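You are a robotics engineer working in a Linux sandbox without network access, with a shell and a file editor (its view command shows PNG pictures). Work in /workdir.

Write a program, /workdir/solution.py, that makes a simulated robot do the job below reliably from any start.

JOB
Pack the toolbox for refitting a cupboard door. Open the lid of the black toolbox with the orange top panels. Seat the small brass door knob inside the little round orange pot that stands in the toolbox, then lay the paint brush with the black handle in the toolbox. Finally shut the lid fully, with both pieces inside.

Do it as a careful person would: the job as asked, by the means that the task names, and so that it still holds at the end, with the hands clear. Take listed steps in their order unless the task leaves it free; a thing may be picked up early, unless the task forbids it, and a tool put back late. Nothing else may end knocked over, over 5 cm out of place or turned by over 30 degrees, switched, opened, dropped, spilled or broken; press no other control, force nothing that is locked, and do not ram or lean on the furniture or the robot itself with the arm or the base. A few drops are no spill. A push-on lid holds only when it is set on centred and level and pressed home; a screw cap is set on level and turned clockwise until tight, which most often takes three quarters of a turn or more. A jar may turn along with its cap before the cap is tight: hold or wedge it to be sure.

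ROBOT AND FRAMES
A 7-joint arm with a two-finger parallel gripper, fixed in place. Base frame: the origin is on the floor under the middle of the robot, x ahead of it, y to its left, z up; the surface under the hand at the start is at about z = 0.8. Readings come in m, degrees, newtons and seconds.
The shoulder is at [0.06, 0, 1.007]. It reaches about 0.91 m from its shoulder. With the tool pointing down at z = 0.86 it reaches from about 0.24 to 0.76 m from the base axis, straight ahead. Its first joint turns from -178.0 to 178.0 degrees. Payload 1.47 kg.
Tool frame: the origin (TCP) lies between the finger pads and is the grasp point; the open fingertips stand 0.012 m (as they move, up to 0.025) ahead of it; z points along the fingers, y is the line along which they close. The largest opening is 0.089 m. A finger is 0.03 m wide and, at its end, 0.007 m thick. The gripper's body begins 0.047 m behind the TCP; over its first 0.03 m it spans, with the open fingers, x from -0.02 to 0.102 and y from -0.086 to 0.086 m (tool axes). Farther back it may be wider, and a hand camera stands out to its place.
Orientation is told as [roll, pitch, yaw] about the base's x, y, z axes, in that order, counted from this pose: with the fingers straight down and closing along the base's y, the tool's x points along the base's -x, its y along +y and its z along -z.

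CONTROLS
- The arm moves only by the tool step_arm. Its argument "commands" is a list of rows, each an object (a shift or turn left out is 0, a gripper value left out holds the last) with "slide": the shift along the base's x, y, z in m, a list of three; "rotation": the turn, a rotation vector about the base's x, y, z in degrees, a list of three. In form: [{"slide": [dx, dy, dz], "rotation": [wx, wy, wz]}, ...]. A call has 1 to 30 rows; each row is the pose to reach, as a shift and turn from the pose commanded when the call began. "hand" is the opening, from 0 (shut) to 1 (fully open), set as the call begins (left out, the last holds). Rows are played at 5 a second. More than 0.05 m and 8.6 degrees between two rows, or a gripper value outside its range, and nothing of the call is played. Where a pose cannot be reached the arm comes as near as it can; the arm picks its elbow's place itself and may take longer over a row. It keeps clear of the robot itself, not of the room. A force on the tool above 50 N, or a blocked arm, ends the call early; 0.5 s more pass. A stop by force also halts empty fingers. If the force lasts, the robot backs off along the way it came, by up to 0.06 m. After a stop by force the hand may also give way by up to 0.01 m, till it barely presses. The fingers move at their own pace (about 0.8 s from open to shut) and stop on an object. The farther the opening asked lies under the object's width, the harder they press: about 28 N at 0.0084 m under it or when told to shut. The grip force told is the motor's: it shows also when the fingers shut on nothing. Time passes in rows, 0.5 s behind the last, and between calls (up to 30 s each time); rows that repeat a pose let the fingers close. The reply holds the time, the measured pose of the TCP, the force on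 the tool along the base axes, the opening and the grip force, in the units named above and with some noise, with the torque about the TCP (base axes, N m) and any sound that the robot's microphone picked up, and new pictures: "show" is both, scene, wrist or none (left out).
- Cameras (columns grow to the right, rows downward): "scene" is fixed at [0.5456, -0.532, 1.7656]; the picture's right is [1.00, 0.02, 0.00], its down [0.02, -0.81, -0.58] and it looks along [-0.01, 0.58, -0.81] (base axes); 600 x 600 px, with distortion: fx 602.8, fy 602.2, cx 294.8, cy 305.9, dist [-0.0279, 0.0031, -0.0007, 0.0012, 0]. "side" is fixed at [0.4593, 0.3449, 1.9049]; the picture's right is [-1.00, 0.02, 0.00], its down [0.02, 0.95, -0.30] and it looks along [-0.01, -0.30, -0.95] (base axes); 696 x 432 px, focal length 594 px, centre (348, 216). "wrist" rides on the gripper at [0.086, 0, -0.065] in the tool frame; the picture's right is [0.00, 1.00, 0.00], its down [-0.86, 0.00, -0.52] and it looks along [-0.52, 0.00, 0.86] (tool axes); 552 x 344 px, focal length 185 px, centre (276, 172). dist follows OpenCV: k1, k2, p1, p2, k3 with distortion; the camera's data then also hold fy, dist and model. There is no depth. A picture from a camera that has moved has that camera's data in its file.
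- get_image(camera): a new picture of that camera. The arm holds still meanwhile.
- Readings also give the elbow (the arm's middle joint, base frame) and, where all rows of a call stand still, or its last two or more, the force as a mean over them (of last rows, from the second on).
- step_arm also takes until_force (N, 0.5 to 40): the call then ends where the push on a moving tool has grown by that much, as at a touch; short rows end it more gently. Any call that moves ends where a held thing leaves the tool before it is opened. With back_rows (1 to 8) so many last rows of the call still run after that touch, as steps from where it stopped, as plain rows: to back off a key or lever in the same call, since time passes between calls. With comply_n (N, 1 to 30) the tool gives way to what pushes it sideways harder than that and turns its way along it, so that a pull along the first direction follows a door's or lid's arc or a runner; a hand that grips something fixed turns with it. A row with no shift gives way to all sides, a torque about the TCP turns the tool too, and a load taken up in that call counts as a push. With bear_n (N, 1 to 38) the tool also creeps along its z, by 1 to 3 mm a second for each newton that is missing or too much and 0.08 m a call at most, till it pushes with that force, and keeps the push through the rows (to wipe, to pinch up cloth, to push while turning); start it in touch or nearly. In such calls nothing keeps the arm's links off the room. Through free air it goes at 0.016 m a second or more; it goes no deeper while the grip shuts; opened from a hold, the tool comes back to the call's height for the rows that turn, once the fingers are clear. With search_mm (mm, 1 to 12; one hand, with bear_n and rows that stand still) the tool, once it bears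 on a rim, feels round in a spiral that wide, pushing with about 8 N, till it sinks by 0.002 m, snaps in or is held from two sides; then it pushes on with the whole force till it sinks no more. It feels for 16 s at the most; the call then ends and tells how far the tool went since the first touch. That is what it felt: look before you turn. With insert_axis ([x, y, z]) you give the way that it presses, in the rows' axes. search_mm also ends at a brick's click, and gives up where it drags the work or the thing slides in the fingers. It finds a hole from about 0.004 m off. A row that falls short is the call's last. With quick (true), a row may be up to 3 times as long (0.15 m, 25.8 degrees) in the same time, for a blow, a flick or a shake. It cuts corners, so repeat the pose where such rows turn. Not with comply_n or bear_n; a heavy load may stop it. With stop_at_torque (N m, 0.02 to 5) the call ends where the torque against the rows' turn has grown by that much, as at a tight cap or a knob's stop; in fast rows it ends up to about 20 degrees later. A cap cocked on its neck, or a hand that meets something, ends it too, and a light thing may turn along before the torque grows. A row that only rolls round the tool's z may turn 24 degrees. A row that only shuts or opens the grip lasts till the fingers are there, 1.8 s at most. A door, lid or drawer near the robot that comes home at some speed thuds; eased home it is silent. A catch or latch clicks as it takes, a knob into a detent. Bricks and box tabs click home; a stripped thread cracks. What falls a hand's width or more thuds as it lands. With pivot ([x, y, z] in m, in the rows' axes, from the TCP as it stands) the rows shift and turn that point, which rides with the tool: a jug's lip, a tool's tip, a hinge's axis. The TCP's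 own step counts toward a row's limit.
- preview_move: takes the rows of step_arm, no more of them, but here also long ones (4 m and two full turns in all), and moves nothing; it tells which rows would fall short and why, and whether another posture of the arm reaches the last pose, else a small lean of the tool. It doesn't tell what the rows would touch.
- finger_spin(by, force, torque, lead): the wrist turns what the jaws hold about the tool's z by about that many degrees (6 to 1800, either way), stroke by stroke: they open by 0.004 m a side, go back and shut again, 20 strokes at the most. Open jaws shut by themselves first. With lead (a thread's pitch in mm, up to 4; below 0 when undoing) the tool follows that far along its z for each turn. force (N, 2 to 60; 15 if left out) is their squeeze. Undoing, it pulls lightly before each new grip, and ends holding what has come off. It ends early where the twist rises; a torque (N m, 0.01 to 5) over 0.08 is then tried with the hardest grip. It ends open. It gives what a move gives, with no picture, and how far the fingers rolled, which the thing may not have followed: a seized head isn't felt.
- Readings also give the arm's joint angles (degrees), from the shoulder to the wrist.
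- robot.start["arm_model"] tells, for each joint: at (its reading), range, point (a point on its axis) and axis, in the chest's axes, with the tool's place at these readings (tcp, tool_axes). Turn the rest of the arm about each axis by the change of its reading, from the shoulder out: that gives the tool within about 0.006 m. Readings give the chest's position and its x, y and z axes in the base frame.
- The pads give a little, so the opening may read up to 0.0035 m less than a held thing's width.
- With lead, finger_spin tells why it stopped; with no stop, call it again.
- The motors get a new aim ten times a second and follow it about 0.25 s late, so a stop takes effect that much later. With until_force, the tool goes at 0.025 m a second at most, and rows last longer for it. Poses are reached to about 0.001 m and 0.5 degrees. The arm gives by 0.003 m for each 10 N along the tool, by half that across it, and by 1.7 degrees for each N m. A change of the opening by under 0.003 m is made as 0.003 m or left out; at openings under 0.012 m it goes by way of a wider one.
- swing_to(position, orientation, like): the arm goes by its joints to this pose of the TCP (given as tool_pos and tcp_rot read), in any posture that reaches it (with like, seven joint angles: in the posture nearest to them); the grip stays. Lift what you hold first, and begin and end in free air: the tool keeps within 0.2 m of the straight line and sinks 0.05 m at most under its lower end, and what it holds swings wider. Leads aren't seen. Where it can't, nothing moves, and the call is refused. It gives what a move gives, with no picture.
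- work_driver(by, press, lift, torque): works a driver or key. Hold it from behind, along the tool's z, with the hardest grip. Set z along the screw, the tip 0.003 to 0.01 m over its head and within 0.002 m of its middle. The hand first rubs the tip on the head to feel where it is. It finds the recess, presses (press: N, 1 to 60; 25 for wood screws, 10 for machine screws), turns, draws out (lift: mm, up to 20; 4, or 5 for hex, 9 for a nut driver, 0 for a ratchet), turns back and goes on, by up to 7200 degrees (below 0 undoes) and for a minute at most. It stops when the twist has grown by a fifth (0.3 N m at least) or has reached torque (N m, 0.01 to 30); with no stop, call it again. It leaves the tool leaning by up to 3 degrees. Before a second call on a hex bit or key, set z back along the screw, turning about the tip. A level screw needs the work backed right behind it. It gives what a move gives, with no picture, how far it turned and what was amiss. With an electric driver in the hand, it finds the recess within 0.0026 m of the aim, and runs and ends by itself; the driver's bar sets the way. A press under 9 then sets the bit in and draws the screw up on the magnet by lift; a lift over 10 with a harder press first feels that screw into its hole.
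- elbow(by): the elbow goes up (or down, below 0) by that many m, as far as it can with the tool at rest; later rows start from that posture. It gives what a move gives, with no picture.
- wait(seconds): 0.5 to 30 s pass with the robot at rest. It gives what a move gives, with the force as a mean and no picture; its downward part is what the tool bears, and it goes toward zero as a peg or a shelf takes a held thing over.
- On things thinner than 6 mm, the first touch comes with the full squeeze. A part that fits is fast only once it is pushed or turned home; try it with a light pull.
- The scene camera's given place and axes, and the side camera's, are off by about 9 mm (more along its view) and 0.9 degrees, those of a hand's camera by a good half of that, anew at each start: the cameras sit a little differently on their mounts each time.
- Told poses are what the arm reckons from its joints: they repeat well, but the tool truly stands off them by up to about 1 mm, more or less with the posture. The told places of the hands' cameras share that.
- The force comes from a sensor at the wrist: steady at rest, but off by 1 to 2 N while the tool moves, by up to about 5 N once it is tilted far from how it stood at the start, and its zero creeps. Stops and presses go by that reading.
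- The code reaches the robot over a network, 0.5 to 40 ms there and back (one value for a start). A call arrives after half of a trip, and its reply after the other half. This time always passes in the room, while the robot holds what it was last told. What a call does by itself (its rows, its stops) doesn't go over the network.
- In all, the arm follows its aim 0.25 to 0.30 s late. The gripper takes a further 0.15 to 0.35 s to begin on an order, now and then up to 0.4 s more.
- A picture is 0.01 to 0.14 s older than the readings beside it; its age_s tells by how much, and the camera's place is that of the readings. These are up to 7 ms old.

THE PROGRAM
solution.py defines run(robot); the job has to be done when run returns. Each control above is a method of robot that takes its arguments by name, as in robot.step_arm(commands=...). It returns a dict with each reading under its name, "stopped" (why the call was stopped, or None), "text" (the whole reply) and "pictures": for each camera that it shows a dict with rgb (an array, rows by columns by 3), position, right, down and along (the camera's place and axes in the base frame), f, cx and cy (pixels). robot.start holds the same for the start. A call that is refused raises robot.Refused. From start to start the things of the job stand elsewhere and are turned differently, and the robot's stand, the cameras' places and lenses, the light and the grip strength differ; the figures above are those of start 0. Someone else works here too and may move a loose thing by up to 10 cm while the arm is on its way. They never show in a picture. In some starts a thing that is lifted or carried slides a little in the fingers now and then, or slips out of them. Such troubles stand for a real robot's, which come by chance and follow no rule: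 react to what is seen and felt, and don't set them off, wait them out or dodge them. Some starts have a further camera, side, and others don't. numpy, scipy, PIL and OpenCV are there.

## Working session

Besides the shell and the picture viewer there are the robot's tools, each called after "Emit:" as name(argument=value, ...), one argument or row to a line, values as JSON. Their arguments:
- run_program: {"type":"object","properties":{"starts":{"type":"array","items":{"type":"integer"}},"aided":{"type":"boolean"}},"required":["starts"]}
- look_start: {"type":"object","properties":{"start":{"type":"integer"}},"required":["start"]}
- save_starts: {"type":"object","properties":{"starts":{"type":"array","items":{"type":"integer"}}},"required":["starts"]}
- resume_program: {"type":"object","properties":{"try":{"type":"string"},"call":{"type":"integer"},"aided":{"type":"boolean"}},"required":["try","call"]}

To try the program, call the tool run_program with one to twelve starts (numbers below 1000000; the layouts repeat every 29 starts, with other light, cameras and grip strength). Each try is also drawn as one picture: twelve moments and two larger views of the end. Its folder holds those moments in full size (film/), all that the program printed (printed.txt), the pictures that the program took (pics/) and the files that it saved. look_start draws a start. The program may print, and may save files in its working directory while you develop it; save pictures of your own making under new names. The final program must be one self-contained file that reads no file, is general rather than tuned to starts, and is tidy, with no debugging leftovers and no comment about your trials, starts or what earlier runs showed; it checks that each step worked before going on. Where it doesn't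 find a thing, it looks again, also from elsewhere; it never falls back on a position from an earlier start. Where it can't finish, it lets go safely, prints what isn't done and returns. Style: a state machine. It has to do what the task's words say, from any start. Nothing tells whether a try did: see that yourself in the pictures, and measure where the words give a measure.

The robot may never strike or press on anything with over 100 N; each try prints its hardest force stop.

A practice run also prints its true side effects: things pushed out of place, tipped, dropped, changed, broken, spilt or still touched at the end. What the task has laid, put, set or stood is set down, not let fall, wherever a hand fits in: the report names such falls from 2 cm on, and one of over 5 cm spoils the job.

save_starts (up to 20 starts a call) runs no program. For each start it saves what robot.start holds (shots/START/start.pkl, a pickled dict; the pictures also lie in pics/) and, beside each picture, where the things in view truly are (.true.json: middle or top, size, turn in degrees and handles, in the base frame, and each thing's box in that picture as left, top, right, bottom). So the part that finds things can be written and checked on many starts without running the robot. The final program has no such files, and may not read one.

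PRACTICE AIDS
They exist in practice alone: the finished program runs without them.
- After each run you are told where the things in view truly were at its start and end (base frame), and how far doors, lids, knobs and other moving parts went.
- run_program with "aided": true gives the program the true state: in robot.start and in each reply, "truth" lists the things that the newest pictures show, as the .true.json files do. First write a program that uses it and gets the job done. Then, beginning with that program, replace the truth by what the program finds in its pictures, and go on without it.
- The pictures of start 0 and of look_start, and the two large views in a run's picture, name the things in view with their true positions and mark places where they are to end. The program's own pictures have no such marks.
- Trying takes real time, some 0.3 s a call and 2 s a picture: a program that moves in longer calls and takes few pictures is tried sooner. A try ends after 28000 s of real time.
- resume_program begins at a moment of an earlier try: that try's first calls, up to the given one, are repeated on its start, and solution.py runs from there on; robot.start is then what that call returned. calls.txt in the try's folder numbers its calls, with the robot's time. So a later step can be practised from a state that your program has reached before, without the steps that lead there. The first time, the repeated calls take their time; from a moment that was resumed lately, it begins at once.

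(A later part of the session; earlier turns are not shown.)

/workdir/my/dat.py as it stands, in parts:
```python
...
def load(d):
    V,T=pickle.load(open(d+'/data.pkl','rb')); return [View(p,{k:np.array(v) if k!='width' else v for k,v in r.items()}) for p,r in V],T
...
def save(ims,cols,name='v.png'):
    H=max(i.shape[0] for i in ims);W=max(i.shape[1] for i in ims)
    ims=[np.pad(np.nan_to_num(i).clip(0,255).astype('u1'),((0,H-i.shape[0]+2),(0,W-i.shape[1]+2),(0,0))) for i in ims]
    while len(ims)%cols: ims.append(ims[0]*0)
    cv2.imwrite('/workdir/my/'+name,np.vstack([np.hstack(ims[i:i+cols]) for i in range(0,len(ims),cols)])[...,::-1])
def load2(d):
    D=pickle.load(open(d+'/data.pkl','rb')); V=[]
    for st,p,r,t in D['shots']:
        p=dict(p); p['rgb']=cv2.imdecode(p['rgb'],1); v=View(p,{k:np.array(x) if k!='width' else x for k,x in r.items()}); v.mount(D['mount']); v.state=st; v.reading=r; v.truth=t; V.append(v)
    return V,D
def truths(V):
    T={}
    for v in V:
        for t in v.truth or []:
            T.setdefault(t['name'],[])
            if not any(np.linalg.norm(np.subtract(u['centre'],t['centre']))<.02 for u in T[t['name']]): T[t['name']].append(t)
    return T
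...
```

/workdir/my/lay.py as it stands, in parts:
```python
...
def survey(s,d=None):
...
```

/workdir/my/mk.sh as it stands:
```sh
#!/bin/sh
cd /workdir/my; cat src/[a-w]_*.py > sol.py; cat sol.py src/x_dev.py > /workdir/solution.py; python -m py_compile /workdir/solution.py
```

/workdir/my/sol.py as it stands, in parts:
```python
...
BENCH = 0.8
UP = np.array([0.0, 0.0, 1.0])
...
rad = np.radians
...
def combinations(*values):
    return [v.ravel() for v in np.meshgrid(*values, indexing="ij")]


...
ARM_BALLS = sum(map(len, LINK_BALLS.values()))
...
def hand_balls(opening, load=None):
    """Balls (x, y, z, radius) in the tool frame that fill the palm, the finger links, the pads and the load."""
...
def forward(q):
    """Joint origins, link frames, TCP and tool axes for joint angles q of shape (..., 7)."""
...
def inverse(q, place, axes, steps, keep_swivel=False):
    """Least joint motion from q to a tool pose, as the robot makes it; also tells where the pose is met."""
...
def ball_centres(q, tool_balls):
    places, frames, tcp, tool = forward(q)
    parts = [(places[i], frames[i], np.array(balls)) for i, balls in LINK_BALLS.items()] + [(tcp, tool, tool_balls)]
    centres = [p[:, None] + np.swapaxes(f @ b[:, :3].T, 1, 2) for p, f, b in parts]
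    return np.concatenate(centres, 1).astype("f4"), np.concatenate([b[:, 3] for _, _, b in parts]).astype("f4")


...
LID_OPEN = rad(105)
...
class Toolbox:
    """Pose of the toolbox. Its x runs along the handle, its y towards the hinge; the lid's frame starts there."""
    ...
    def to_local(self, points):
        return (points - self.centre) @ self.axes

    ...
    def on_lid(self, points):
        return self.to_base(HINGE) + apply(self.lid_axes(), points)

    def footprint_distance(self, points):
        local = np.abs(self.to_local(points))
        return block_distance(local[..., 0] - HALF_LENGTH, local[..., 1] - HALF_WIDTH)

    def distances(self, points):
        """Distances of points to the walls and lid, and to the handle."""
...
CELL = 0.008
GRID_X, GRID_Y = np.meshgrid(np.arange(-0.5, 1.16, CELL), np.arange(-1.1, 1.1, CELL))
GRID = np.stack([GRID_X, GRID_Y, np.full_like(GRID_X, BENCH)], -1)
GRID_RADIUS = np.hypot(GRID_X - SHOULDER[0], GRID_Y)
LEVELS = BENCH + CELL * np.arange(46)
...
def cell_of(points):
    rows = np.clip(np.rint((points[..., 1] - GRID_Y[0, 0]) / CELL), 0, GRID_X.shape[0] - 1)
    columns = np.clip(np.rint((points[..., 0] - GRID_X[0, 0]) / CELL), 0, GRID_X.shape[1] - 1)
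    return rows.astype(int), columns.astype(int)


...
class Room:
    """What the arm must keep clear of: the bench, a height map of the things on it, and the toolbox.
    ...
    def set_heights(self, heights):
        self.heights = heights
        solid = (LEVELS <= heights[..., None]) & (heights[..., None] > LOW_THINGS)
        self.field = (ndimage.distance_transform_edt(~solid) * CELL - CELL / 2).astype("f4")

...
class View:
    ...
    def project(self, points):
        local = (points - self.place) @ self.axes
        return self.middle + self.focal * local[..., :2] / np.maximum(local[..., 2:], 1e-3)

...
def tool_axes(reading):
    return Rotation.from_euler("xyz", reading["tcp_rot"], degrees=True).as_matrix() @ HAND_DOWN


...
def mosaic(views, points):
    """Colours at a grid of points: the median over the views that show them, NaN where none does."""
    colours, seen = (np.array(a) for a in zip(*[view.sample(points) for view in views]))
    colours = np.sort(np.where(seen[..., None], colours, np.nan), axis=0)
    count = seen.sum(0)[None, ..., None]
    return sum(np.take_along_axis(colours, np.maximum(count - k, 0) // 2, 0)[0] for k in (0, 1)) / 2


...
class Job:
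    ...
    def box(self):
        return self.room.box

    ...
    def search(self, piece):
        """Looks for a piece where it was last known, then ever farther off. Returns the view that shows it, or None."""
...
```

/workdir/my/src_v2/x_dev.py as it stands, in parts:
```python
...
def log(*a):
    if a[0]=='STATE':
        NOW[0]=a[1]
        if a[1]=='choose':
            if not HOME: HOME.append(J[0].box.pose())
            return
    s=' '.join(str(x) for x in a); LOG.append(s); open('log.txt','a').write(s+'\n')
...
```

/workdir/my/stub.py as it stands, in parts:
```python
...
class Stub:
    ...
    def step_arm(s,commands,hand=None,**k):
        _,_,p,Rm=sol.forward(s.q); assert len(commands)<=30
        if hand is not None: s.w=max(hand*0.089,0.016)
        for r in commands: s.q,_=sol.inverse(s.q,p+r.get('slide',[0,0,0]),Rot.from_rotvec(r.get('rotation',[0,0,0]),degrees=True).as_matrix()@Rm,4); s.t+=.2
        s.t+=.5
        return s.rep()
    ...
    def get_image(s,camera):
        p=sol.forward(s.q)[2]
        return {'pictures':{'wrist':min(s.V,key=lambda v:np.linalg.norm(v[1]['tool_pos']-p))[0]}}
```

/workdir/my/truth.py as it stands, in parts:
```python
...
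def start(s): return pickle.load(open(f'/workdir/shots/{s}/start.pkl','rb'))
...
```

```bash
cd /workdir/my; cat > t42.py <<'E'
from dat import *
V,D=load2('/workdir/runs/022_start134')
print(D['home'],D['box'])
room=Room(); room.set_heights(D['heights']); room.box=Toolbox(*D['home'],LID_OPEN)
for i,p in ((33,[0.868,-0.174,0.875]),(37,[0.872,-0.17,0.854]),(41,[0.87,-0.172,0.872]),(45,[0.867,-0.172,0.873]),(28,[0.814,-0.209,0.845])):
    r=V[i].reading; q=rad(r['joint angles']); ax=tool_axes(r)
    q2,met=inverse(q[None].copy(),np.array([p]),ax[None],8)
    print(i,np.degrees(q).round(0),np.degrees(q2[0]).round(0),met)
    c,rr=ball_centres(q2,hand_balls(0.056))
    b,h=room.box.distances(c)
    z=c[...,2]; layer=np.clip(np.rint((z-BENCH)/CELL),0,len(LEVELS)-1).astype(int)
    f=room.field[cell_of(c)+(layer,)]+np.maximum(z-LEVELS[-1],0)
    print('  box',(b-rr)[0,:ARM_BALLS].round(3)); print('  han',(h-rr)[0,:ARM_BALLS].round(3)); print('  map',(f-rr)[0,:ARM_BALLS].round(3))
    k=(b-rr)[0,:ARM_BALLS].argmin(); print('  ball',k,c[0,k],room.box.to_local(c[0,k]))
print([ (t['name'],np.round(t['centre'],3).tolist(),np.round(t['size'],3).tolist()) for t in sum([v.truth or [] for v in V[:21]],[])][:0])
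for k,v in truths(V).items(): print(k,[(np.round(t['centre'],3).tolist(),np.round(t['size'],3).tolist()) for t in v][:2])
E
python t42.py; grep -n "109\b" /workdir/runs/022_start134/calls.txt | head -3; ls /workdir/runs/022_start134/film
```

```text
[0.4371 0.1844 2.2039] [0.4294 0.1858 2.2082]
33 [-40.  58.  46.  69. -67.  32.  39.] [-36.  66.  43.  60. -68.  30.  37.] [ True]
  box [0.092 0.109 0.104 0.092 0.034 0.085 0.075 0.062 0.032 0.055 0.077 0.107 0.158 0.192 0.207 0.173 0.138 0.177 0.202 0.177 0.21  0.219]
  han [0.064 0.089 0.1   0.105 0.094 0.139 0.17  0.193 0.181 0.202 0.223 0.253 0.304 0.339 0.354 0.324 0.301 0.335 0.36  0.356 0.398 0.426]
  map [0.134 0.079 0.056 0.053 0.052 0.022 0.055 0.109 0.14  0.126 0.113 0.122 0.128 0.138 0.129 0.114 0.103 0.144 0.171 0.123 0.142 0.109]
  ball 8 [ 0.4284 -0.1802  1.1076] [-0.2888  0.2227  1.1076]
37 [-38.  55.  41.  72. -79.  29.  92.] [-33.  66.  38.  61. -82.  26.  91.] [ True]
  box [0.089 0.104 0.096 0.082 0.024 0.079 0.068 0.054 0.025 0.051 0.073 0.102 0.152 0.187 0.199 0.156 0.122 0.148 0.162 0.157 0.179 0.196]
  han [0.062 0.083 0.091 0.095 0.085 0.134 0.165 0.187 0.174 0.196 0.219 0.248 0.298 0.333 0.35  0.323 0.303 0.327 0.346 0.354 0.389 0.423]
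  map [0.134 0.085 0.054 0.056 0.06  0.02  0.065 0.114 0.133 0.114 0.1   0.11  0.124 0.133 0.123 0.099 0.084 0.118 0.148 0.094 0.112 0.083]
  ball 4 [ 0.3169 -0.1279  1.0863] [-0.1806  0.2817  1.0863]
41 [-36.  58.  41.  63. -44.  34. -30.] [-33.  66.  39.  56. -45.  32. -31.] [ True]
  box [0.089 0.104 0.095 0.082 0.023 0.076 0.066 0.054 0.026 0.054 0.078 0.108 0.159 0.194 0.21  0.181 0.151 0.198 0.23  0.192 0.233 0.237]
  han [0.062 0.083 0.091 0.094 0.084 0.132 0.164 0.189 0.177 0.2   0.224 0.255 0.305 0.341 0.358 0.331 0.311 0.351 0.382 0.368 0.414 0.44 ]
  map [0.134 0.085 0.054 0.056 0.06  0.02  0.069 0.119 0.149 0.128 0.122 0.115 0.12  0.131 0.123 0.125 0.125 0.157 0.175 0.129 0.139 0.115]
  ball 4 [ 0.3174 -0.1258  1.0878] [-0.1793  0.2801  1.0878]
45 [-39.  58.  46.  68. -67.  32.  39.] [-36.  66.  43.  61. -69.  30.  38.] [ True]
  box [0.092 0.109 0.104 0.092 0.034 0.085 0.075 0.061 0.031 0.055 0.076 0.106 0.157 0.191 0.206 0.171 0.136 0.175 0.199 0.174 0.207 0.216]
  han [0.064 0.089 0.1   0.105 0.094 0.139 0.17  0.193 0.181 0.201 0.222 0.252 0.303 0.337 0.352 0.323 0.3   0.333 0.358 0.355 0.396 0.425]
  map [0.134 0.087 0.056 0.053 0.058 0.022 0.055 0.109 0.14  0.126 0.113 0.115 0.128 0.137 0.129 0.114 0.103 0.144 0.171 0.115 0.134 0.109]
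  ball 8 [ 0.4284 -0.1795  1.1077] [-0.2883  0.2223  1.1077]
28 [-38.  55.  40.  57. -31.  54. -37.] [-36.  64.  38.  56. -34.  47. -37.] [ True]
  box [0.091 0.109 0.105 0.093 0.039 0.091 0.083 0.069 0.038 0.064 0.09  0.12  0.17  0.204 0.22  0.195 0.177 0.225 0.262 0.22  0.261 0.258]
  han [0.064 0.09  0.102 0.108 0.098 0.146 0.178 0.202 0.19  0.214 0.237 0.266 0.315 0.35  0.367 0.341 0.321 0.368 0.405 0.375 0.425 0.441]
  map [0.136 0.087 0.059 0.062 0.058 0.026 0.055 0.107 0.156 0.14  0.134 0.133 0.127 0.125 0.126 0.125 0.128 0.163 0.182 0.134 0.138 0.106]
  ball 8 [ 0.4195 -0.1904  1.1242] [-0.2918  0.2359  1.1242]
109:109 190.3 s step_arm
00_0s.png
01_24s.png
02_69s.png
03_89s.png
04_138s.png
05_175s.png
06_219s.png
07_273s.png
08_339s.png
09_403s.png
10_499s.png
11_590s.pngTraceback (most recent call last):
  File "/workdir/my/t42.py", line 15, in <module>
    print([ (t['name'],np.round(t['centre'],3).tolist(),np.round(t['size'],3).tolist()) for t in sum([v.truth or [] for v in V[:21]],[])][:0])
                                                                 ~^^^^^^^^
KeyError: 'size'
```

View /workdir/runs/022_start134/film/06_219s.png

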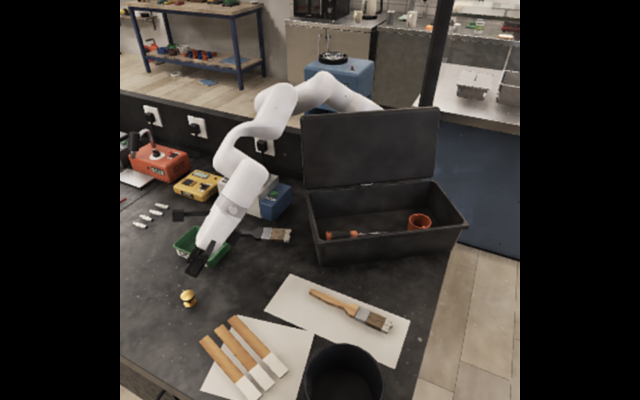

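```bash
cd /workdir/my; ls /workdir/runs/022_start134/pics | head; ls /workdir/shots/18/pics 2>/dev/null; python - <<'E'
import json,glob
for f in glob.glob('/workdir/shots/18/pics/*scene*.true.json')[:1]:
    T=json.load(open(f))
    for t in (T if isinstance(T,list) else T['things']): print({k:v for k,v in t.items() if k!='box'})
E
```

```text
000_scene.json
000_scene.png
000_side.json
000_side.png
000_wrist.json
000_wrist.png
003_wrist.json
003_wrist.png
006_wrist.json
006_wrist.png
000_scene.json
000_scene.png
000_scene.true.json
000_side.json
000_side.png
000_side.true.json
000_wrist.json
000_wrist.png
000_wrist.true.json
{'name': 'toolbox lid', 'centre': [0.438, 0.185, 0.935], 'handles': [[0.462, 0.203, 0.978]], 'moves': 'turns', 'axis': [0.59, -0.81, 0.0], 'pivot': [0.346, 0.118, 0.917], 'now': -0.0, 'shut_open': [0.0, 105.0]}
{'name': 'cupboard knob', 'centre': [0.815, -0.212, 0.817], 'size': [0.032, 0.03, 0.035], 'yaw': -126.0, 'tilt': 0, 'foot_top_z': [0.8, 0.835]}
{'name': 'paint brush', 'centre': [0.795, 0.191, 0.808], 'size': [0.222, 0.05, 0.016], 'yaw': 92.0, 'tilt': 0, 'foot_top_z': [0.8, 0.816]}
{'name': 'toolbox', 'centre': [0.438, 0.185, 0.857], 'size': [0.426, 0.226, 0.115], 'yaw': 126.0, 'tilt': 0, 'foot_top_z': [0.8, 0.915]}
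```

```bash
cd /workdir/my; cat > t42.py <<'E'
from dat import *
import re
V,D=load2('/workdir/runs/022_start134')
box=Toolbox(*D['home'],LID_OPEN)
L=open('/workdir/runs/022_start134/log.txt').read().split('\n'); last=None
x,y,z=combinations(np.linspace(-.21,.21,43),np.linspace(-.224,0,24),[0,.017,.034]); lid=box.on_lid(np.column_stack([x,y,z]))
for l in L:
    m=re.search(r'photo (\d+)',l)
    if m: last=int(m.group(1))
    if 'blocked' in l or '#90 ' in l:
        p=np.array(re.search(r'\[([^\]]*)\]',l).group(1).split(),float)
        r=V[last].reading; q=rad(r['joint angles']); ax=tool_axes(r)
        q2,met=inverse(q[None].copy(),p[None],ax[None],8)
        P,F,_,_=forward(q2[0])
        loc=(lid-P[3])@F[3]
        k=np.linalg.norm(loc-[-.04,0,.05],axis=1).argmin()
        print(last,'blocked' in l,p,'corner in forearm frame',loc[k],'lid pt',x[k],y[k],z[k])
E
python t42.py; grep -c blocked /workdir/runs/*/log.txt | grep -v ":0"
```

```text
28 False [ 0.814 -0.209  0.845] corner in forearm frame [-0.0217  0.0619  0.0733] lid pt -0.21 -0.224 0.034
33 True [ 0.868 -0.174  0.875] corner in forearm frame [-0.0235  0.0558  0.0743] lid pt -0.21 -0.2142608695652174 0.034
37 True [ 0.872 -0.17   0.854] corner in forearm frame [-0.0304  0.0494  0.0677] lid pt -0.21 -0.20452173913043478 0.034
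41 True [ 0.87  -0.172  0.872] corner in forearm frame [-0.0309  0.0493  0.066 ] lid pt -0.21 -0.2142608695652174 0.034
45 True [ 0.867 -0.172  0.873] corner in forearm frame [-0.0238  0.0554  0.0746] lid pt -0.21 -0.2142608695652174 0.034
49 True [ 0.864 -0.179  0.888] corner in forearm frame [-0.0256  0.0596  0.0704] lid pt -0.21 -0.224 0.034
53 True [ 0.868 -0.172  0.877] corner in forearm frame [-0.0265  0.0492  0.0703] lid pt -0.21 -0.2142608695652174 0.034
57 True [ 0.87  -0.174  0.875] corner in forearm frame [-0.0296  0.0496  0.067 ] lid pt -0.21 -0.2142608695652174 0.034
61 True [ 0.866 -0.173  0.874] corner in forearm frame [-0.0227  0.0555  0.0759] lid pt -0.21 -0.2142608695652174 0.034
/workdir/runs/022_start134/log.txt:8
```

```bash
cd /workdir/my; cat > t43.py <<'E'
from dat import *
ims=[]
for s,cam in ((0,'scene'),(0,'side'),(18,'scene'),(18,'side')):
    S=pickle.load(open('/workdir/shots/%d/start.pkl'%s,'rb')); p=S['pictures'][cam]
    im=cv2.resize(np.asarray(p['rgb']),None,fx=2,fy=2,interpolation=cv2.INTER_CUBIC).copy()
    c,r=ball_centres(rad(S['joint angles'])[None],hand_balls(0.089))
    A=np.column_stack([p[k] for k in('right','down','along')]); l=(c[0]-np.array(p['position']))@A
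    px=2*(np.array([p['cx'],p['cy']])+p['f']*l[:,:2]/l[:,2:])
    cols=[(255,0,0)]*3+[(0,255,0)]*2+[(0,0,255)]*6+[(255,255,0)]*4+[(255,0,255)]*7
    for k in range(ARM_BALLS): cv2.circle(im,tuple(int(a) for a in px[k]),int(2*p['f']*r[k]/l[k,2]),cols[k],1)
    m=px[:ARM_BALLS].mean(0).astype(int); x0=int(np.clip(m[0]-330,0,im.shape[1]-660)); y0=int(np.clip(m[1]-300,0,im.shape[0]-600))
    ims.append(im[y0:y0+600,x0:x0+660])
save(ims,2)
E
python t43.py
```

```text
(no output)
```

View /workdir/my/v.png

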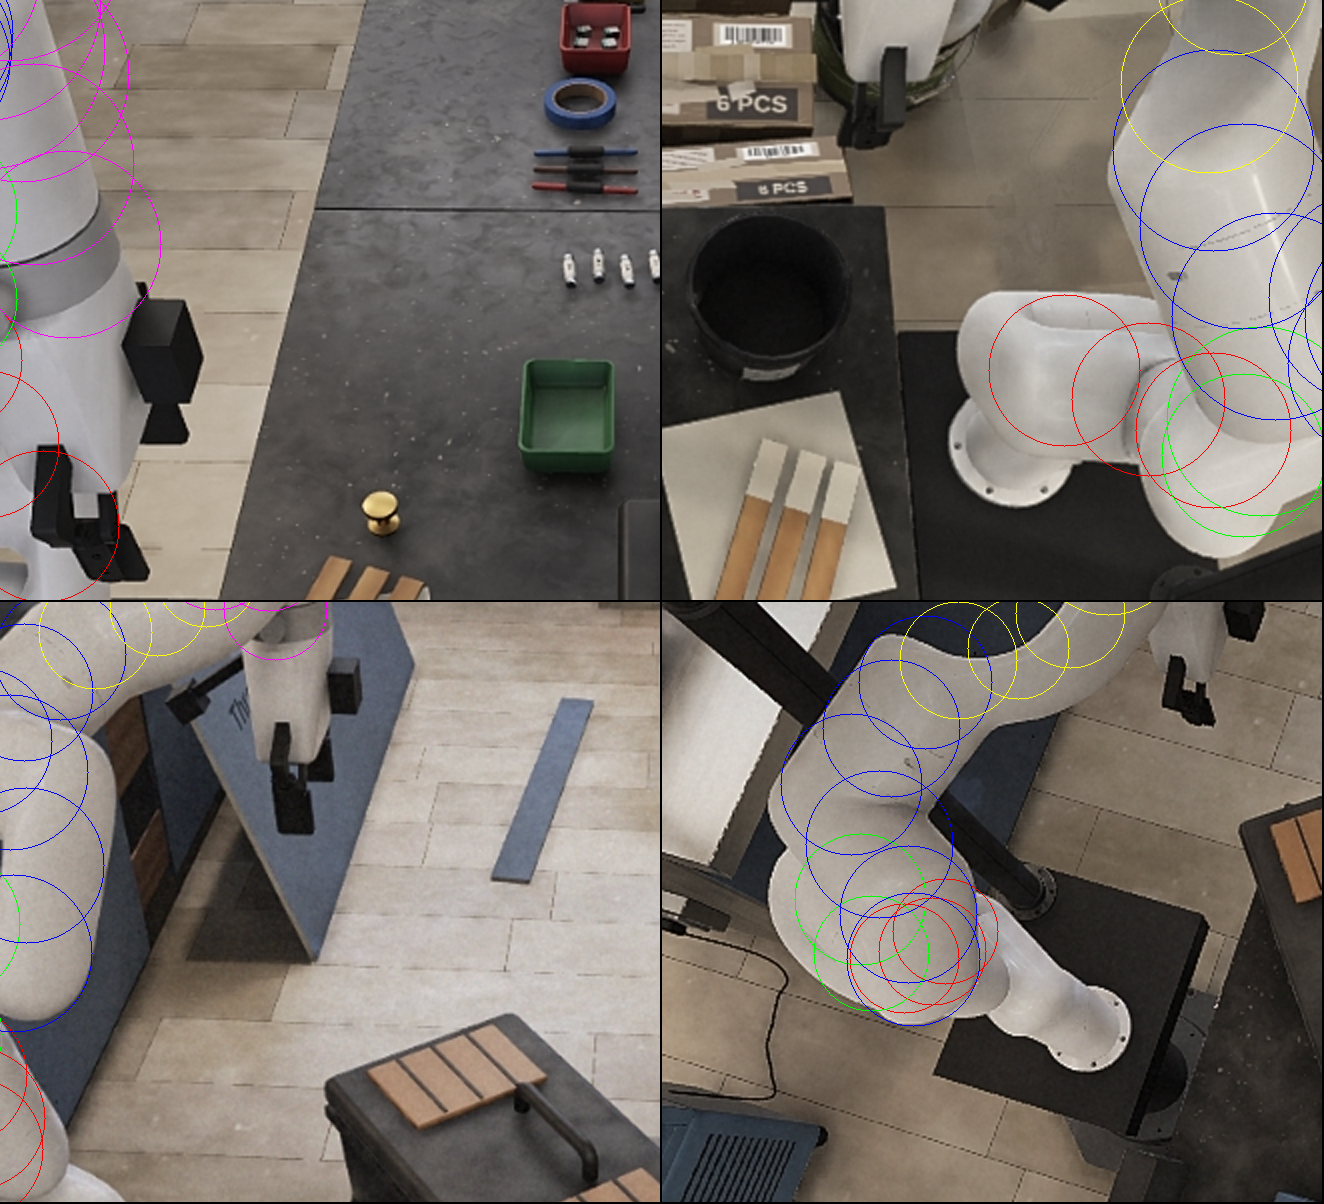

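```bash
cd /workdir; sed -n 105,112p runs/022_start134/calls.txt; cat > solution.py <<'E'
import numpy as np
def run(robot):
    r=robot.start
    p0=np.array([0.849,-0.163,0.923]); p1=np.array([0.877,-0.169,0.837])
    for k in range(8):
        r=robot.step_arm(commands=[{"slide":((p1-p0)/10).tolist()}],until_force=6)
        print(np.round(r['tool_pos'],4).tolist(),r['joint angles'],r['elbow'],(r['stopped'] or '')[:60])
        if r['stopped']: break
    for c in ('scene','side'): robot.get_image(camera=c)
E
```

```text
105 183.7 s swing_to
106 185.6 s swing_to
107 186.9 s step_arm
108 187.0 s get_image
109 190.3 s step_arm
110 191.1 s step_arm
111 192.9 s step_arm
112 194.3 s swing_to
```

Emit:
resume_program(
  try="022_start134",
  call=108,
  aided=true,
)

```text
start 134: the program ran to its end; ended at 194 s after 9 calls; force stops 0; side effects: none; picture: runs/023_start134/film.png
truly, at the start (base frame, m): toolbox lid middle [0.438, 0.185, 0.935], turned to -0.0 degrees (shut 0.0, open 105.0); cupboard knob middle [0.815, -0.212, 0.817], turned -126.0 degrees; back box middle [0.368, 0.289, 0.828], turned 36.0 degrees; paint brush middle [0.795, 0.191, 0.808], turned 92.0 degrees; toolbox middle [0.438, 0.185, 0.857], turned 126.0 degrees
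truly, at the end (base frame, m): toolbox lid middle [0.308, 0.089, 1.022], turned to 105.0 degrees (shut 0.0, open 105.0); cupboard knob middle [0.888, -0.173, 0.817], turned -131.0 degrees; back box middle [0.368, 0.288, 0.828], turned 36.0 degrees; paint brush middle [0.604, -0.163, 0.808], turned 112.0 degrees; toolbox middle [0.438, 0.185, 0.857], turned 126.0 degrees; finished tray middle [0.73, -0.26, 0.82], turned 90.0 degrees; stirring stick middle [0.946, 0.033, 0.803], turned 71.0 degrees; stirring stick middle [0.91, 0.045, 0.803], turned 71.0 degrees; stirring stick middle [0.982, 0.021, 0.803], turned 73.0 degrees; paper sheet middle [0.935, 0.075, 0.8], its own corners [[0.863, -0.042, 0.8], [1.049, -0.003, 0.8], [1.008, 0.192, 0.8], [0.822, 0.153, 0.801]], 100% lying open; paper strip middle [0.757, 0.18, 0.8], its own corners [[0.689, 0.01, 0.8], [0.824, 0.01, 0.8], [0.825, 0.35, 0.8], [0.69, 0.35, 0.8]], 100% lying open; cartridge fuse middle [0.735, -0.52, 0.807], turned 96.0 degrees; ultrasonic bath start button middle [0.48, -0.163, 0.881], slid to -0.0 (shut 0.0, open 0.004); cartridge fuse middle [0.7, -0.53, 0.807], turned 93.0 degrees; ultrasonic bath middle [0.47, -0.245, 0.855], turned 90.0 degrees; cartridge fuse middle [0.665, -0.52, 0.807], turned 97.0 degrees
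truly, parts that move: toolbox lid turns from 0 (shut) to 105 (open) degrees: -0 at the start, -0 to 105 on the way, 105 at the end; ultrasonic bath start button slides from 0 (shut) to 4 (open) mm: -0 at the start, -0 to -0 on the way, -0 at the end; hot air station switch turns from 0 (shut) to 56 (open) degrees: -0 at the start, -0 to -0 on the way, -0 at the end; hot air station heat dial turns from 0 (shut) to 180 (open) degrees: 0 at the start, 0 to 0 on the way, 0 at the end; fuse tester switch turns from 0 (shut) to 56 (open) degrees: -0 at the start, -0 to -0 on the way, -0 at the end
[0.8522, -0.164, 0.9148] [-38.8, 58.9, 45.0, 67.4, -67.2, 31.6, 38.8] [0.294, -0.14, 1.1271] 
[0.855, -0.1639, 0.9063] [-38.0, 60.0, 44.4, 66.4, -67.5, 31.1, 38.9] [0.2971, -0.1389, 1.1208] 
[0.8579, -0.1643, 0.8978] [-37.3, 61.2, 43.7, 65.3, -67.7, 30.7, 38.9] [0.3008, -0.138, 1.1149] 
[0.8609, -0.1653, 0.8882] [-36.6, 62.5, 43.1, 64.0, -67.8, 30.2, 38.7] [0.3039, -0.1369, 1.108] 
[0.8637, -0.1657, 0.8807] [-35.8, 63.7, 42.6, 62.7, -68.0, 29.9, 38.6] [0.3081, -0.135, 1.102] 
[0.8661, -0.1685, 0.8734] [-35.3, 64.9, 41.9, 61.4, -68.1, 29.4, 38.4] [0.3103, -0.1339, 1.096] 
[0.8678, -0.1731, 0.8759] [-35.0, 65.0, 41.4, 60.7, -68.2, 29.2, 38.4] [0.3109, -0.1329, 1.0949] stopped in row 1: the arm was blocked (forearm on something
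```

```bash
cd /workdir/my; ./mk.sh; ls /workdir/runs/023_start134/pics | tail -4; cat > t44.py <<'E'
from dat import *
import json
ims=[]; q=rad([-35.0, 65.0, 41.4, 60.7, -68.2, 29.2, 38.4]); box=Toolbox(0.438,0.185,rad(126.2),LID_OPEN)
for cam in ('scene','side'):
    f=sorted(glob.glob('/workdir/runs/023_start134/pics/*%s.png'%cam))[-1]
    p=json.load(open(sorted(glob.glob('/workdir/runs/022_start134/pics/000_%s.json'%cam))[0])); print(p.keys())
    im=cv2.resize(cv2.imread(f)[...,::-1],None,fx=3,fy=3,interpolation=cv2.INTER_CUBIC).copy()
    c,r=ball_centres(q[None],hand_balls(0.056))
    A=np.column_stack([p[k] for k in('right','down','along')])
    def pr(P):
        l=(P-np.array(p['position']))@A; return 3*(np.array([p['cx'],p['cy']])+p['f']*l[:,:2]/l[:,2:]),l[:,2]
    px,d=pr(c[0])
    cols=[(255,0,0)]*3+[(0,255,0)]*2+[(0,0,255)]*6+[(255,255,0)]*4+[(255,0,255)]*7
    for k in range(ARM_BALLS): cv2.circle(im,tuple(int(a) for a in px[k]),int(3*p['f']*r[k]/d[k]),cols[k],1)
    for u in pr(box.on_lid(np.column_stack(combinations([-.21,.21],[-.224,0],[0,.034]))))[0]: cv2.circle(im,tuple(int(a) for a in u),3,(0,255,255),-1)
    m=px[4].astype(int); x0=int(np.clip(m[0]-400,0,im.shape[1]-800)); y0=int(np.clip(m[1]-400,0,im.shape[0]-800))
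    ims.append(im[y0:y0+800,x0:x0+800])
save(ims,2)
P,F,_,_=forward(q)
x,y,z=combinations(np.linspace(-.21,.21,43),np.linspace(-.224,0,24),[0,.017,.034]); lid=box.on_lid(np.column_stack([x,y,z]))
print(P[3])
for i in (2,3):
    loc=(lid-P[i])@F[i]; k=np.linalg.norm(lid-P[3],axis=1).argmin(); print(i,loc[k],x[k],y[k],z[k])
E
python t44.py
```

```text
137_scene.json
137_scene.png
138_side.json
138_side.png
dict_keys(['position', 'right', 'down', 'along', 'f', 'cx', 'cy', 'fy', 'dist', 'model', 'age_s'])
dict_keys(['position', 'right', 'down', 'along', 'f', 'cx', 'cy', 'age_s'])
[ 0.3111 -0.1334  1.0951]
2 [0.1029 0.0677 0.0325] -0.18 -0.2142608695652174 0.034
3 [-0.0037  0.0677  0.0599] -0.18 -0.2142608695652174 0.034
```

View /workdir/my/v.png

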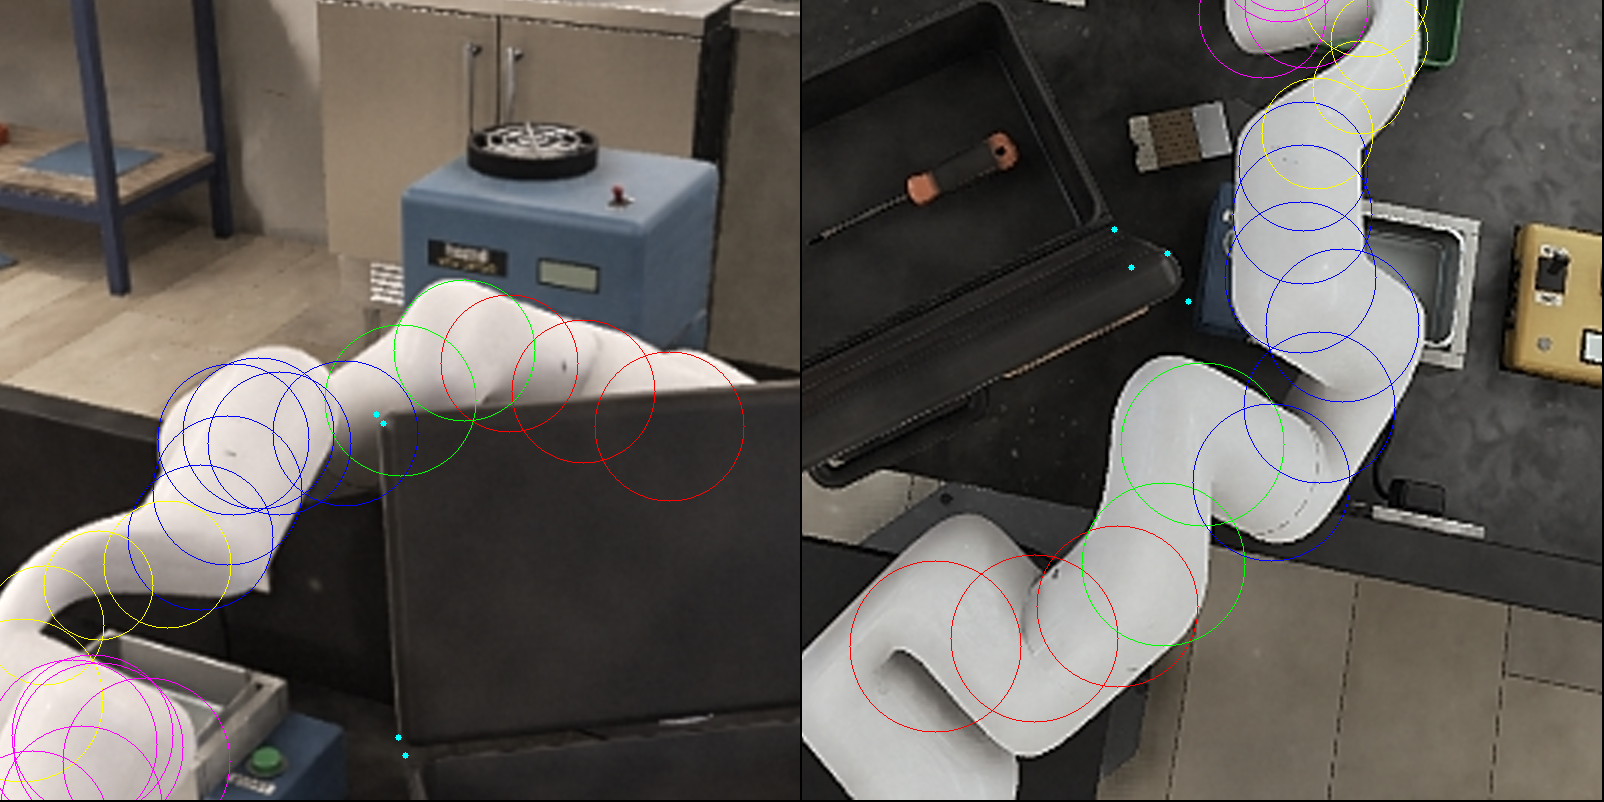

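```bash
cd /workdir/my; cat > t45.py <<'E'
from dat import *
V,D=load2('/workdir/runs/022_start134')
q=rad([-35.0, 65.0, 41.4, 60.7, -68.2, 29.2, 38.4])
c,r=ball_centres(q[None],hand_balls(0.056)); print(c[0,3:9],r[3:9])
H=D['heights']; i,j=cell_of(c[0,5]); np.set_printoptions(precision=0,linewidth=220)
print(GRID_X[0,j-12:j+12]*1000)
for k in range(i+14,i-14,-1): print('%.3f'%GRID_Y[k,0],((H[k,j-12:j+12]-BENCH)*1000).astype(int))
im=cv2.applyColorMap(((H-BENCH)/0.25*255).clip(0,255).astype('u1'),cv2.COLORMAP_JET)[::-1,:,::-1]
m=mosaic(V[:19],GRID+0.2*UP)[::-1]
save([cv2.resize(a,None,fx=3,fy=3,interpolation=cv2.INTER_NEAREST) for a in (im,np.nan_to_num(m))],2)
E
python t45.py
```

```text
[[ 0.233  -0.1211  1.1055]
 [ 0.3111 -0.1334  1.0951]
 [ 0.297  -0.1877  1.0532]
 [ 0.3518 -0.2102  1.0639]
 [ 0.4062 -0.212   1.0897]
 [ 0.4291 -0.1763  1.1109]] [0.052 0.054 0.054 0.052 0.052 0.05 ]
[204. 212. 220. 228. 236. 244. 252. 260. 268. 276. 284. 292. 300. 308. 316. 324. 332. 340. 348. 356. 364. 372. 380. 388.]
-0.076 [0 0 0 0 0 0 0 8 0 0 0 0 0 0 0 0 0 0 8 8 0 0 0 0]
-0.084 [0 0 0 0 0 0 0 8 0 0 0 0 0 0 0 0 0 0 0 0 0 0 0 0]
-0.092 [0 0 0 0 0 0 0 8 0 0 0 0 0 0 0 0 0 0 0 0 0 0 0 0]
-0.100 [0 0 0 0 0 0 0 8 0 0 0 0 0 0 0 0 0 0 0 0 0 0 8 0]
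-0.108 [0 0 0 0 0 0 0 0 0 0 0 0 0 0 0 0 0 0 0 0 0 0 8 0]
-0.116 [0 0 0 0 0 0 0 8 0 0 0 0 0 0 0 0 0 8 0 0 0 0 0 0]
-0.124 [0 0 0 0 0 0 0 8 0 0 0 0 0 0 0 0 0 0 0 0 0 0 0 0]
-0.132 [0 0 0 0 0 0 0 8 0 0 0 0 0 0 0 0 0 0 0 0 0 0 0 0]
-0.140 [0 0 0 0 0 0 0 0 0 0 0 0 0 0 0 0 0 0 0 0 0 0 0 0]
-0.148 [0 0 0 0 0 0 0 0 0 8 0 0 0 0 0 0 0 0 0 0 0 0 0 0]
-0.156 [  0   0   0   0   0 199   0   0   0   0   0   0   0   0   0   0   0   0   0   0   0   0   0   0]
-0.164 [  0   0   0 112 112 112   0   0   0   0   0   0   0   0   0   0   0   0   0   0   0   0   0   0]
-0.172 [  0   0   0 112 112 112   0   0   0   0   0   0   0   0   0   0   0   0   0   0   0   0   0   0]
-0.180 [  0   0   0 104 112 112   0   0   0   0   0   0   0   0   0   0   0   0   0   0   0   0   0   0]
-0.188 [  0   0   0 112 112 112 120   0   0   0   0   0   0   0   0   0   0   0   0   0   0   0   0   0]
-0.196 [  0   0   0 112 199 112 120   0   0   0   0   0   0   0   0   0   0   0   0   0   0   0   0   0]
-0.204 [  0   0   0 112 199 112   0   0   0   0   0   0   0   0   0   0   0   0   0   0   0   0   0   0]
-0.212 [  0   0   0 112 199 112   0   0   0   0   0   0   0   0   0   0   0   0   0   0   0   0   0   0]
-0.220 [  0   0   0 216 199 199   0   0   0   0   0   0   0   0   0   0   0   0   0   0   0   0   0   0]
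-0.228 [  0   0   0 199 199 199   0   0   0   0   0   0   0   0   0   0   0   0   0   0   0   0   0   0]
-0.236 [  0   0   0 199 199 199   0   0   0   0   0   0   0   0   0   0   0   0   0   0   0   0   0   0]
-0.244 [  0   0   0 199 199 199 199   0   0   0   0   0   0   0   0   0   0   0   0   0   0   0   0  32]
-0.252 [  0   0   0 199 199 199 199   0   0   0   0   0   0   0   0   0   0   0   0   0   0   0   0  32]
-0.260 [  0   0   0 199 199 199 199 199   0   0   0   0   0   0   0   0   0   0   0   0   0   0   0  32]
-0.268 [  0   0   0 199 199 199 199 199 199   0   0   0   0   0   0   0   0   0   0   0   0   0   0  32]
-0.276 [  0   0   0   0 199 199 199 199 199 199 168 144   0   0   0   0   0   0   0   0   0   0   0  16]
-0.284 [  0   0   0   0 199 199 199 199 199 199 199 144   0   0   0   0   0   0   0   0   0   0  16  16]
-0.292 [  0   0   0   0 199 199 199 199 199 199 199   0   0   0   0   0   0   0   0   0   0   0   8   8]
```

View /workdir/my/v.png

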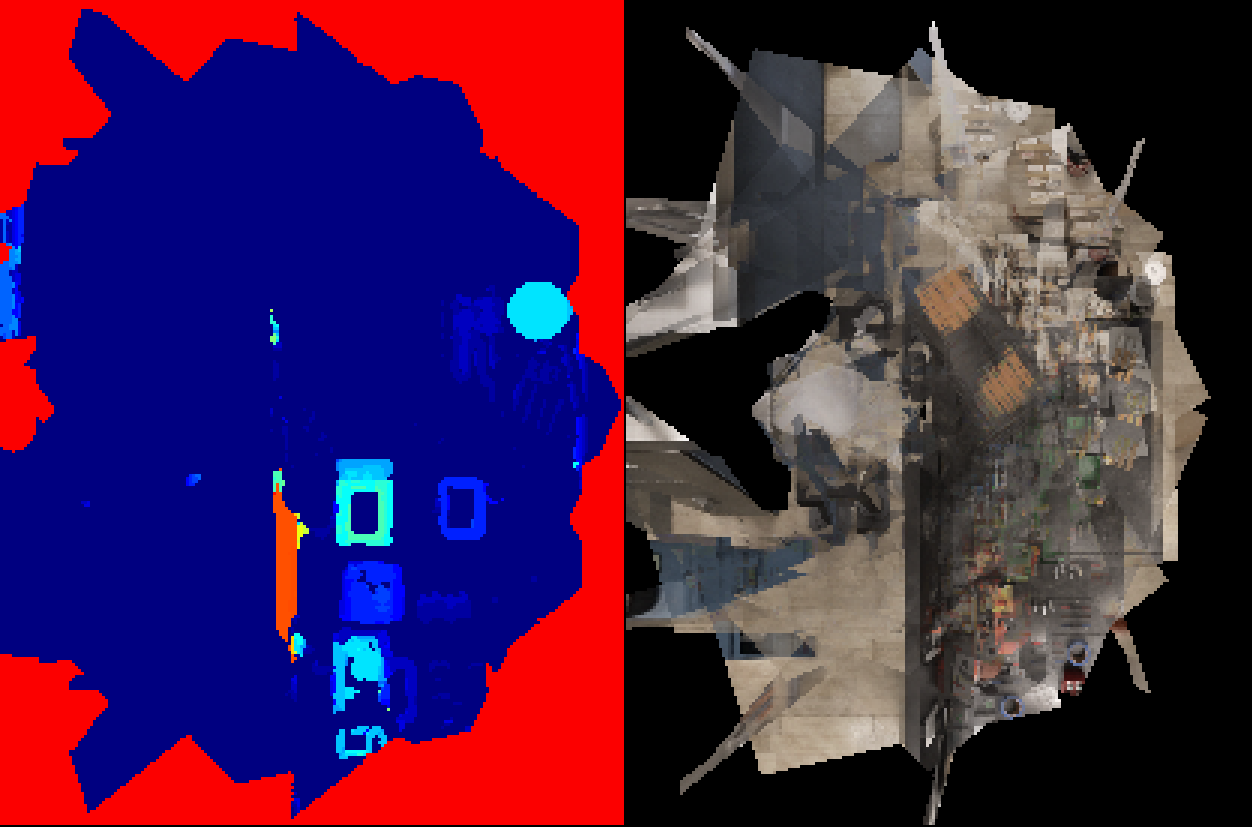

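```bash
cd /workdir/my; cat > t46.py <<'E'
from dat import *
V,D=load2('/workdir/runs/022_start134')
ims=[]
for i in (0,1,2,3,4,14,15,16,17):
    v=V[i]; im=(255*(v.rgb/255)**0.6).astype('u1').copy()
    for x,z,col in ((0.26,1.0,(255,0,0)),(0.23,1.0,(0,255,0)),(0.26,0.8,(0,255,255))):
        P=np.column_stack([np.full(23,x),np.linspace(-.8,.3,23),np.full(23,z)])
        for u,p in zip(v.project(P),P):
            if ((p-v.place)@v.axes[:,2])>0.03: cv2.circle(im,tuple(int(a) for a in u),2 if abs(p[1])>.01 else 4,col,-1)
    ims.append(im)
save(ims,3)
E
python t46.py
```

```text
(no output)
```

View /workdir/my/v.png

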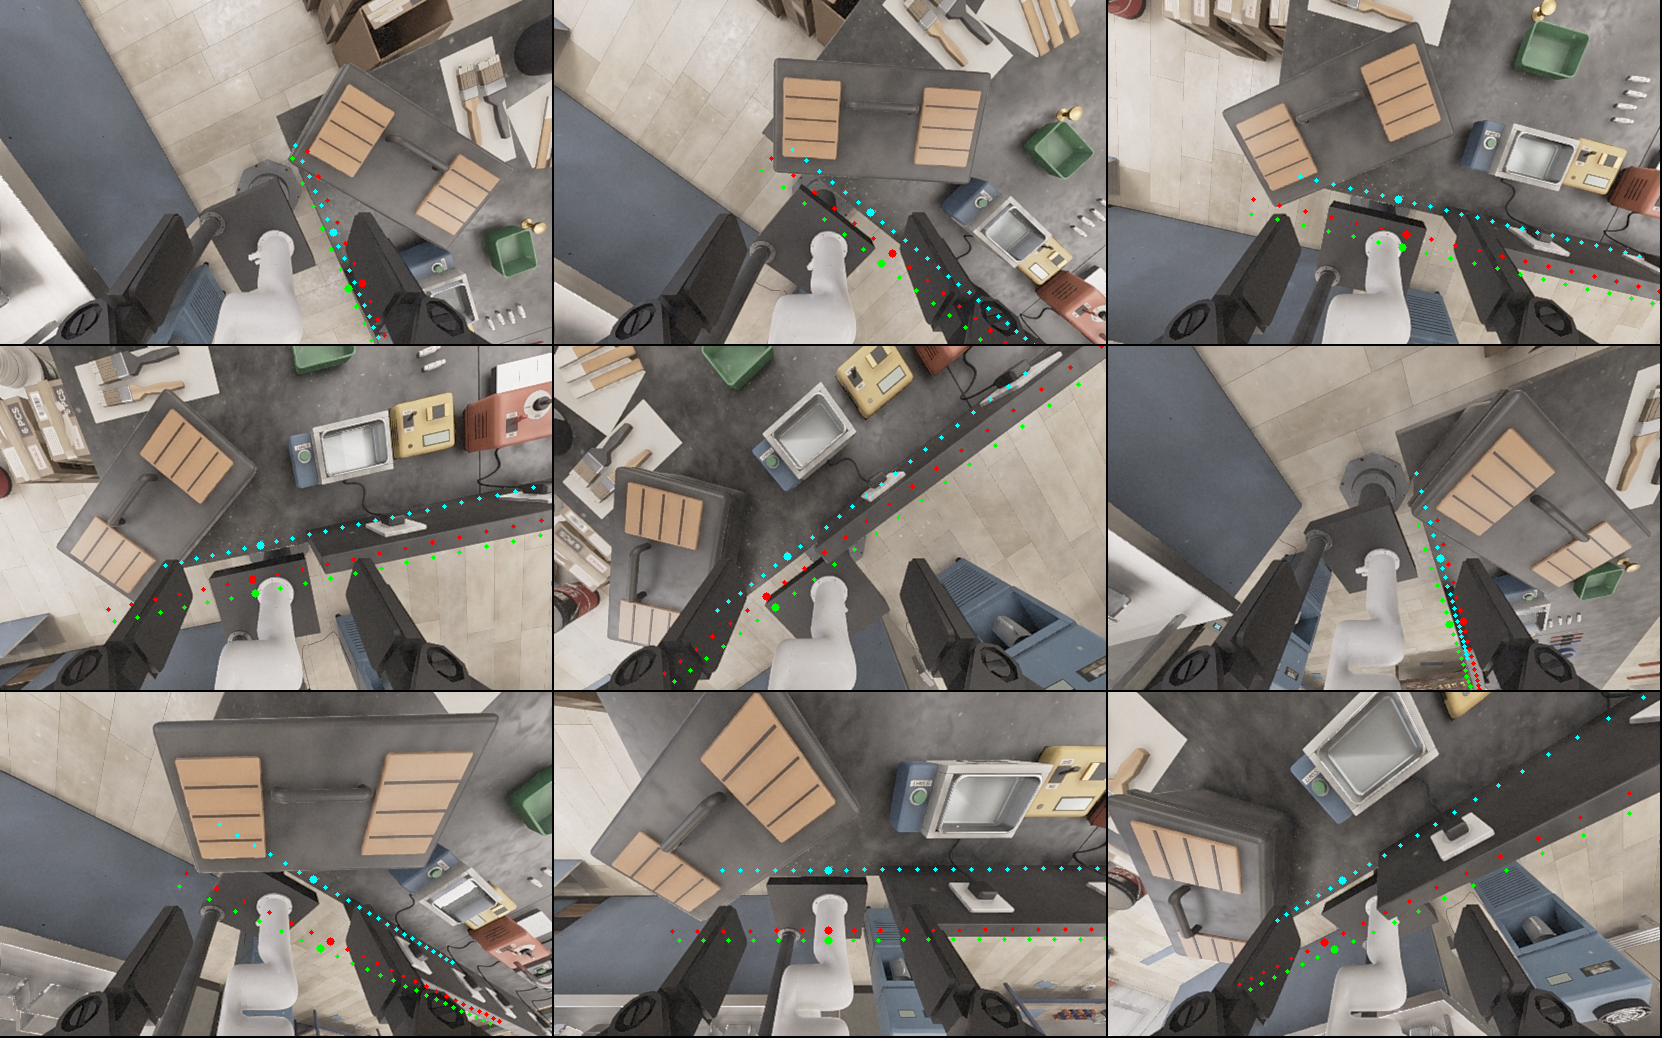

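```bash
cd /workdir/my; cat lay.py; cat t28.py; ls *.pkl
```

```text
from dat import *
import os,sol
sol.log=lambda *a:None
def contents(box):
    A=np.array
    return Round(POT,[.125,-.004,FLOOR]),[(A([.125,-.004,.806]),A([.125,-.004,.9]),.034,.85),(A([-.166,0,.822]),A([-.078,0,.822]),.0165,RIM),(A([-.12,0,.822]),A([.028,0,.822]),.004,RIM)]
DATA={}
for d in sorted(glob.glob('/workdir/runs/01[6-9]_*')): DATA.setdefault(int(d.split('start')[1])%29,d)
def survey(s,d=None):
    f='/tmp/bench%s.pkl'%(s if d is None else d.split('/')[-1])
    if not os.path.exists(f):
        V,D=load2(d or DATA[s]); T=truths(V); views=[v for v in V if v.state=='survey'][:19]; grey=D['grey']
        box=Toolbox(*(D['box'] if D.get('home') is None else D['home']))
        around,middle=past_the_box(views,box),np.array([.3,0,BENCH]); K=knob_candidates(around,middle+.026*UP,.9,grey)
        knob=Round(KNOB,K[0]-.026*UP); B=brush_candidates(around,middle,.9,grey); brush=B[0]
        if 0: print(s,'knobs',len(K),(knob.place-T['cupboard knob'][0]['centre'])[:2],'brushes',len(B),min(np.linalg.norm((brush.place-t['centre'])[:2]) for t in T['paint brush']).round(4),flush=True)
        h=map_heights(views,box,knob,grey); pickle.dump((box,knob,brush,h,Bench(views,box,[knob,brush],h,grey)),open(f,'wb'))
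    return pickle.load(open(f,'rb'))
def job(s,d=None):
    class R: start={'joint angles':[-20,10,0,70,0,60,0],'width':.089,'tool_pos':[.4,0,1.2],'tcp_rot':[0,0,0]}
    J=Job(R); J.room.box,J.knob.thing,J.brush.thing,h,J.bench=survey(s,d); J.room.set_heights(h); return J
from lay import *
from multiprocessing import Pool
def one(s):
    J=job(s); t=time.time(); o='%2d '%s; courses=[]; home=J.box
    for _ in range(7):
        J.visits['prepare']+=1; n=J.prepare().__name__
        if n=='slide_box':
            c=J.slide; courses.append(c); o+='slide %d %s; '%(len(c),np.round((c[-1]-c[0])*[1000,1000,57.3])); J.room.box=Toolbox(*c[-1])
        elif n=='fetch':
            p=J.piece; g=p.plan_pick(J.room)
            if g is None: o+='NOPICK '+p.name; break
            m=J.parking(g)
            o+='park %s (p%d r%d) %s; '%(p.name,np.degrees(g.pitch),np.degrees(np.arcsin(g.axes[2,1])),m and (np.round(m.thing.place[:2],2),round(m.cost,1))); p.parkings_left-=1
            if m: p.thing=m.thing
        elif n=='open_lid':
            if plan_swing(J.room) is None: o+='NO SWING'; break
            J.room.pot,J.room.contents=contents(J.box); R=J.room.with_box(J.box.with_lid(LID_OPEN)); c=[]
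            for p in J.pending():
                P=p.places(R); m=P and p.plan_pick(R,P); c.append(round(m.cost,1) if m else None)
            o+='open %s; '%c
            if None not in c: break
        elif n=='prepare': o+='again; '
        else: o+=n; break
    print(o,'%.0fs'%(time.time()-t),flush=True); pickle.dump((courses,J.knob.thing,J.brush.thing),open('/tmp/plan%d.pkl'%s,'wb'))
if __name__=='__main__':
    with Pool(2) as P: P.map(one,list(map(int,sys.argv[1:])) or range(29),1)
bench.pkl
c60.pkl
cal.pkl
st.pkl
sw.pkl
tab.pkl
x17.pkl
```

```bash
cd /workdir/my; cat > t47.py <<'E'
from lay import *
ims=[]
for s in range(29):
    box,knob,brush,H,b=survey(s)
    im=cv2.applyColorMap(((H-BENCH)/0.25*255).clip(0,255).astype('u1'),cv2.COLORMAP_JET)[...,::-1].copy()
    im[(b.depth>0)&(H<=BENCH+.001)]=(60,60,60); im[box.footprint_distance(GRID)<0]=(200,200,200); im[GRID_RADIUS<.06]=255
    im=im[::-1].copy(); cv2.putText(im,str(s),(3,20),0,.7,(255,255,255),2); ims.append(im[:,20:])
save(ims,8)
E
python t47.py
```

```text
(no output)
```

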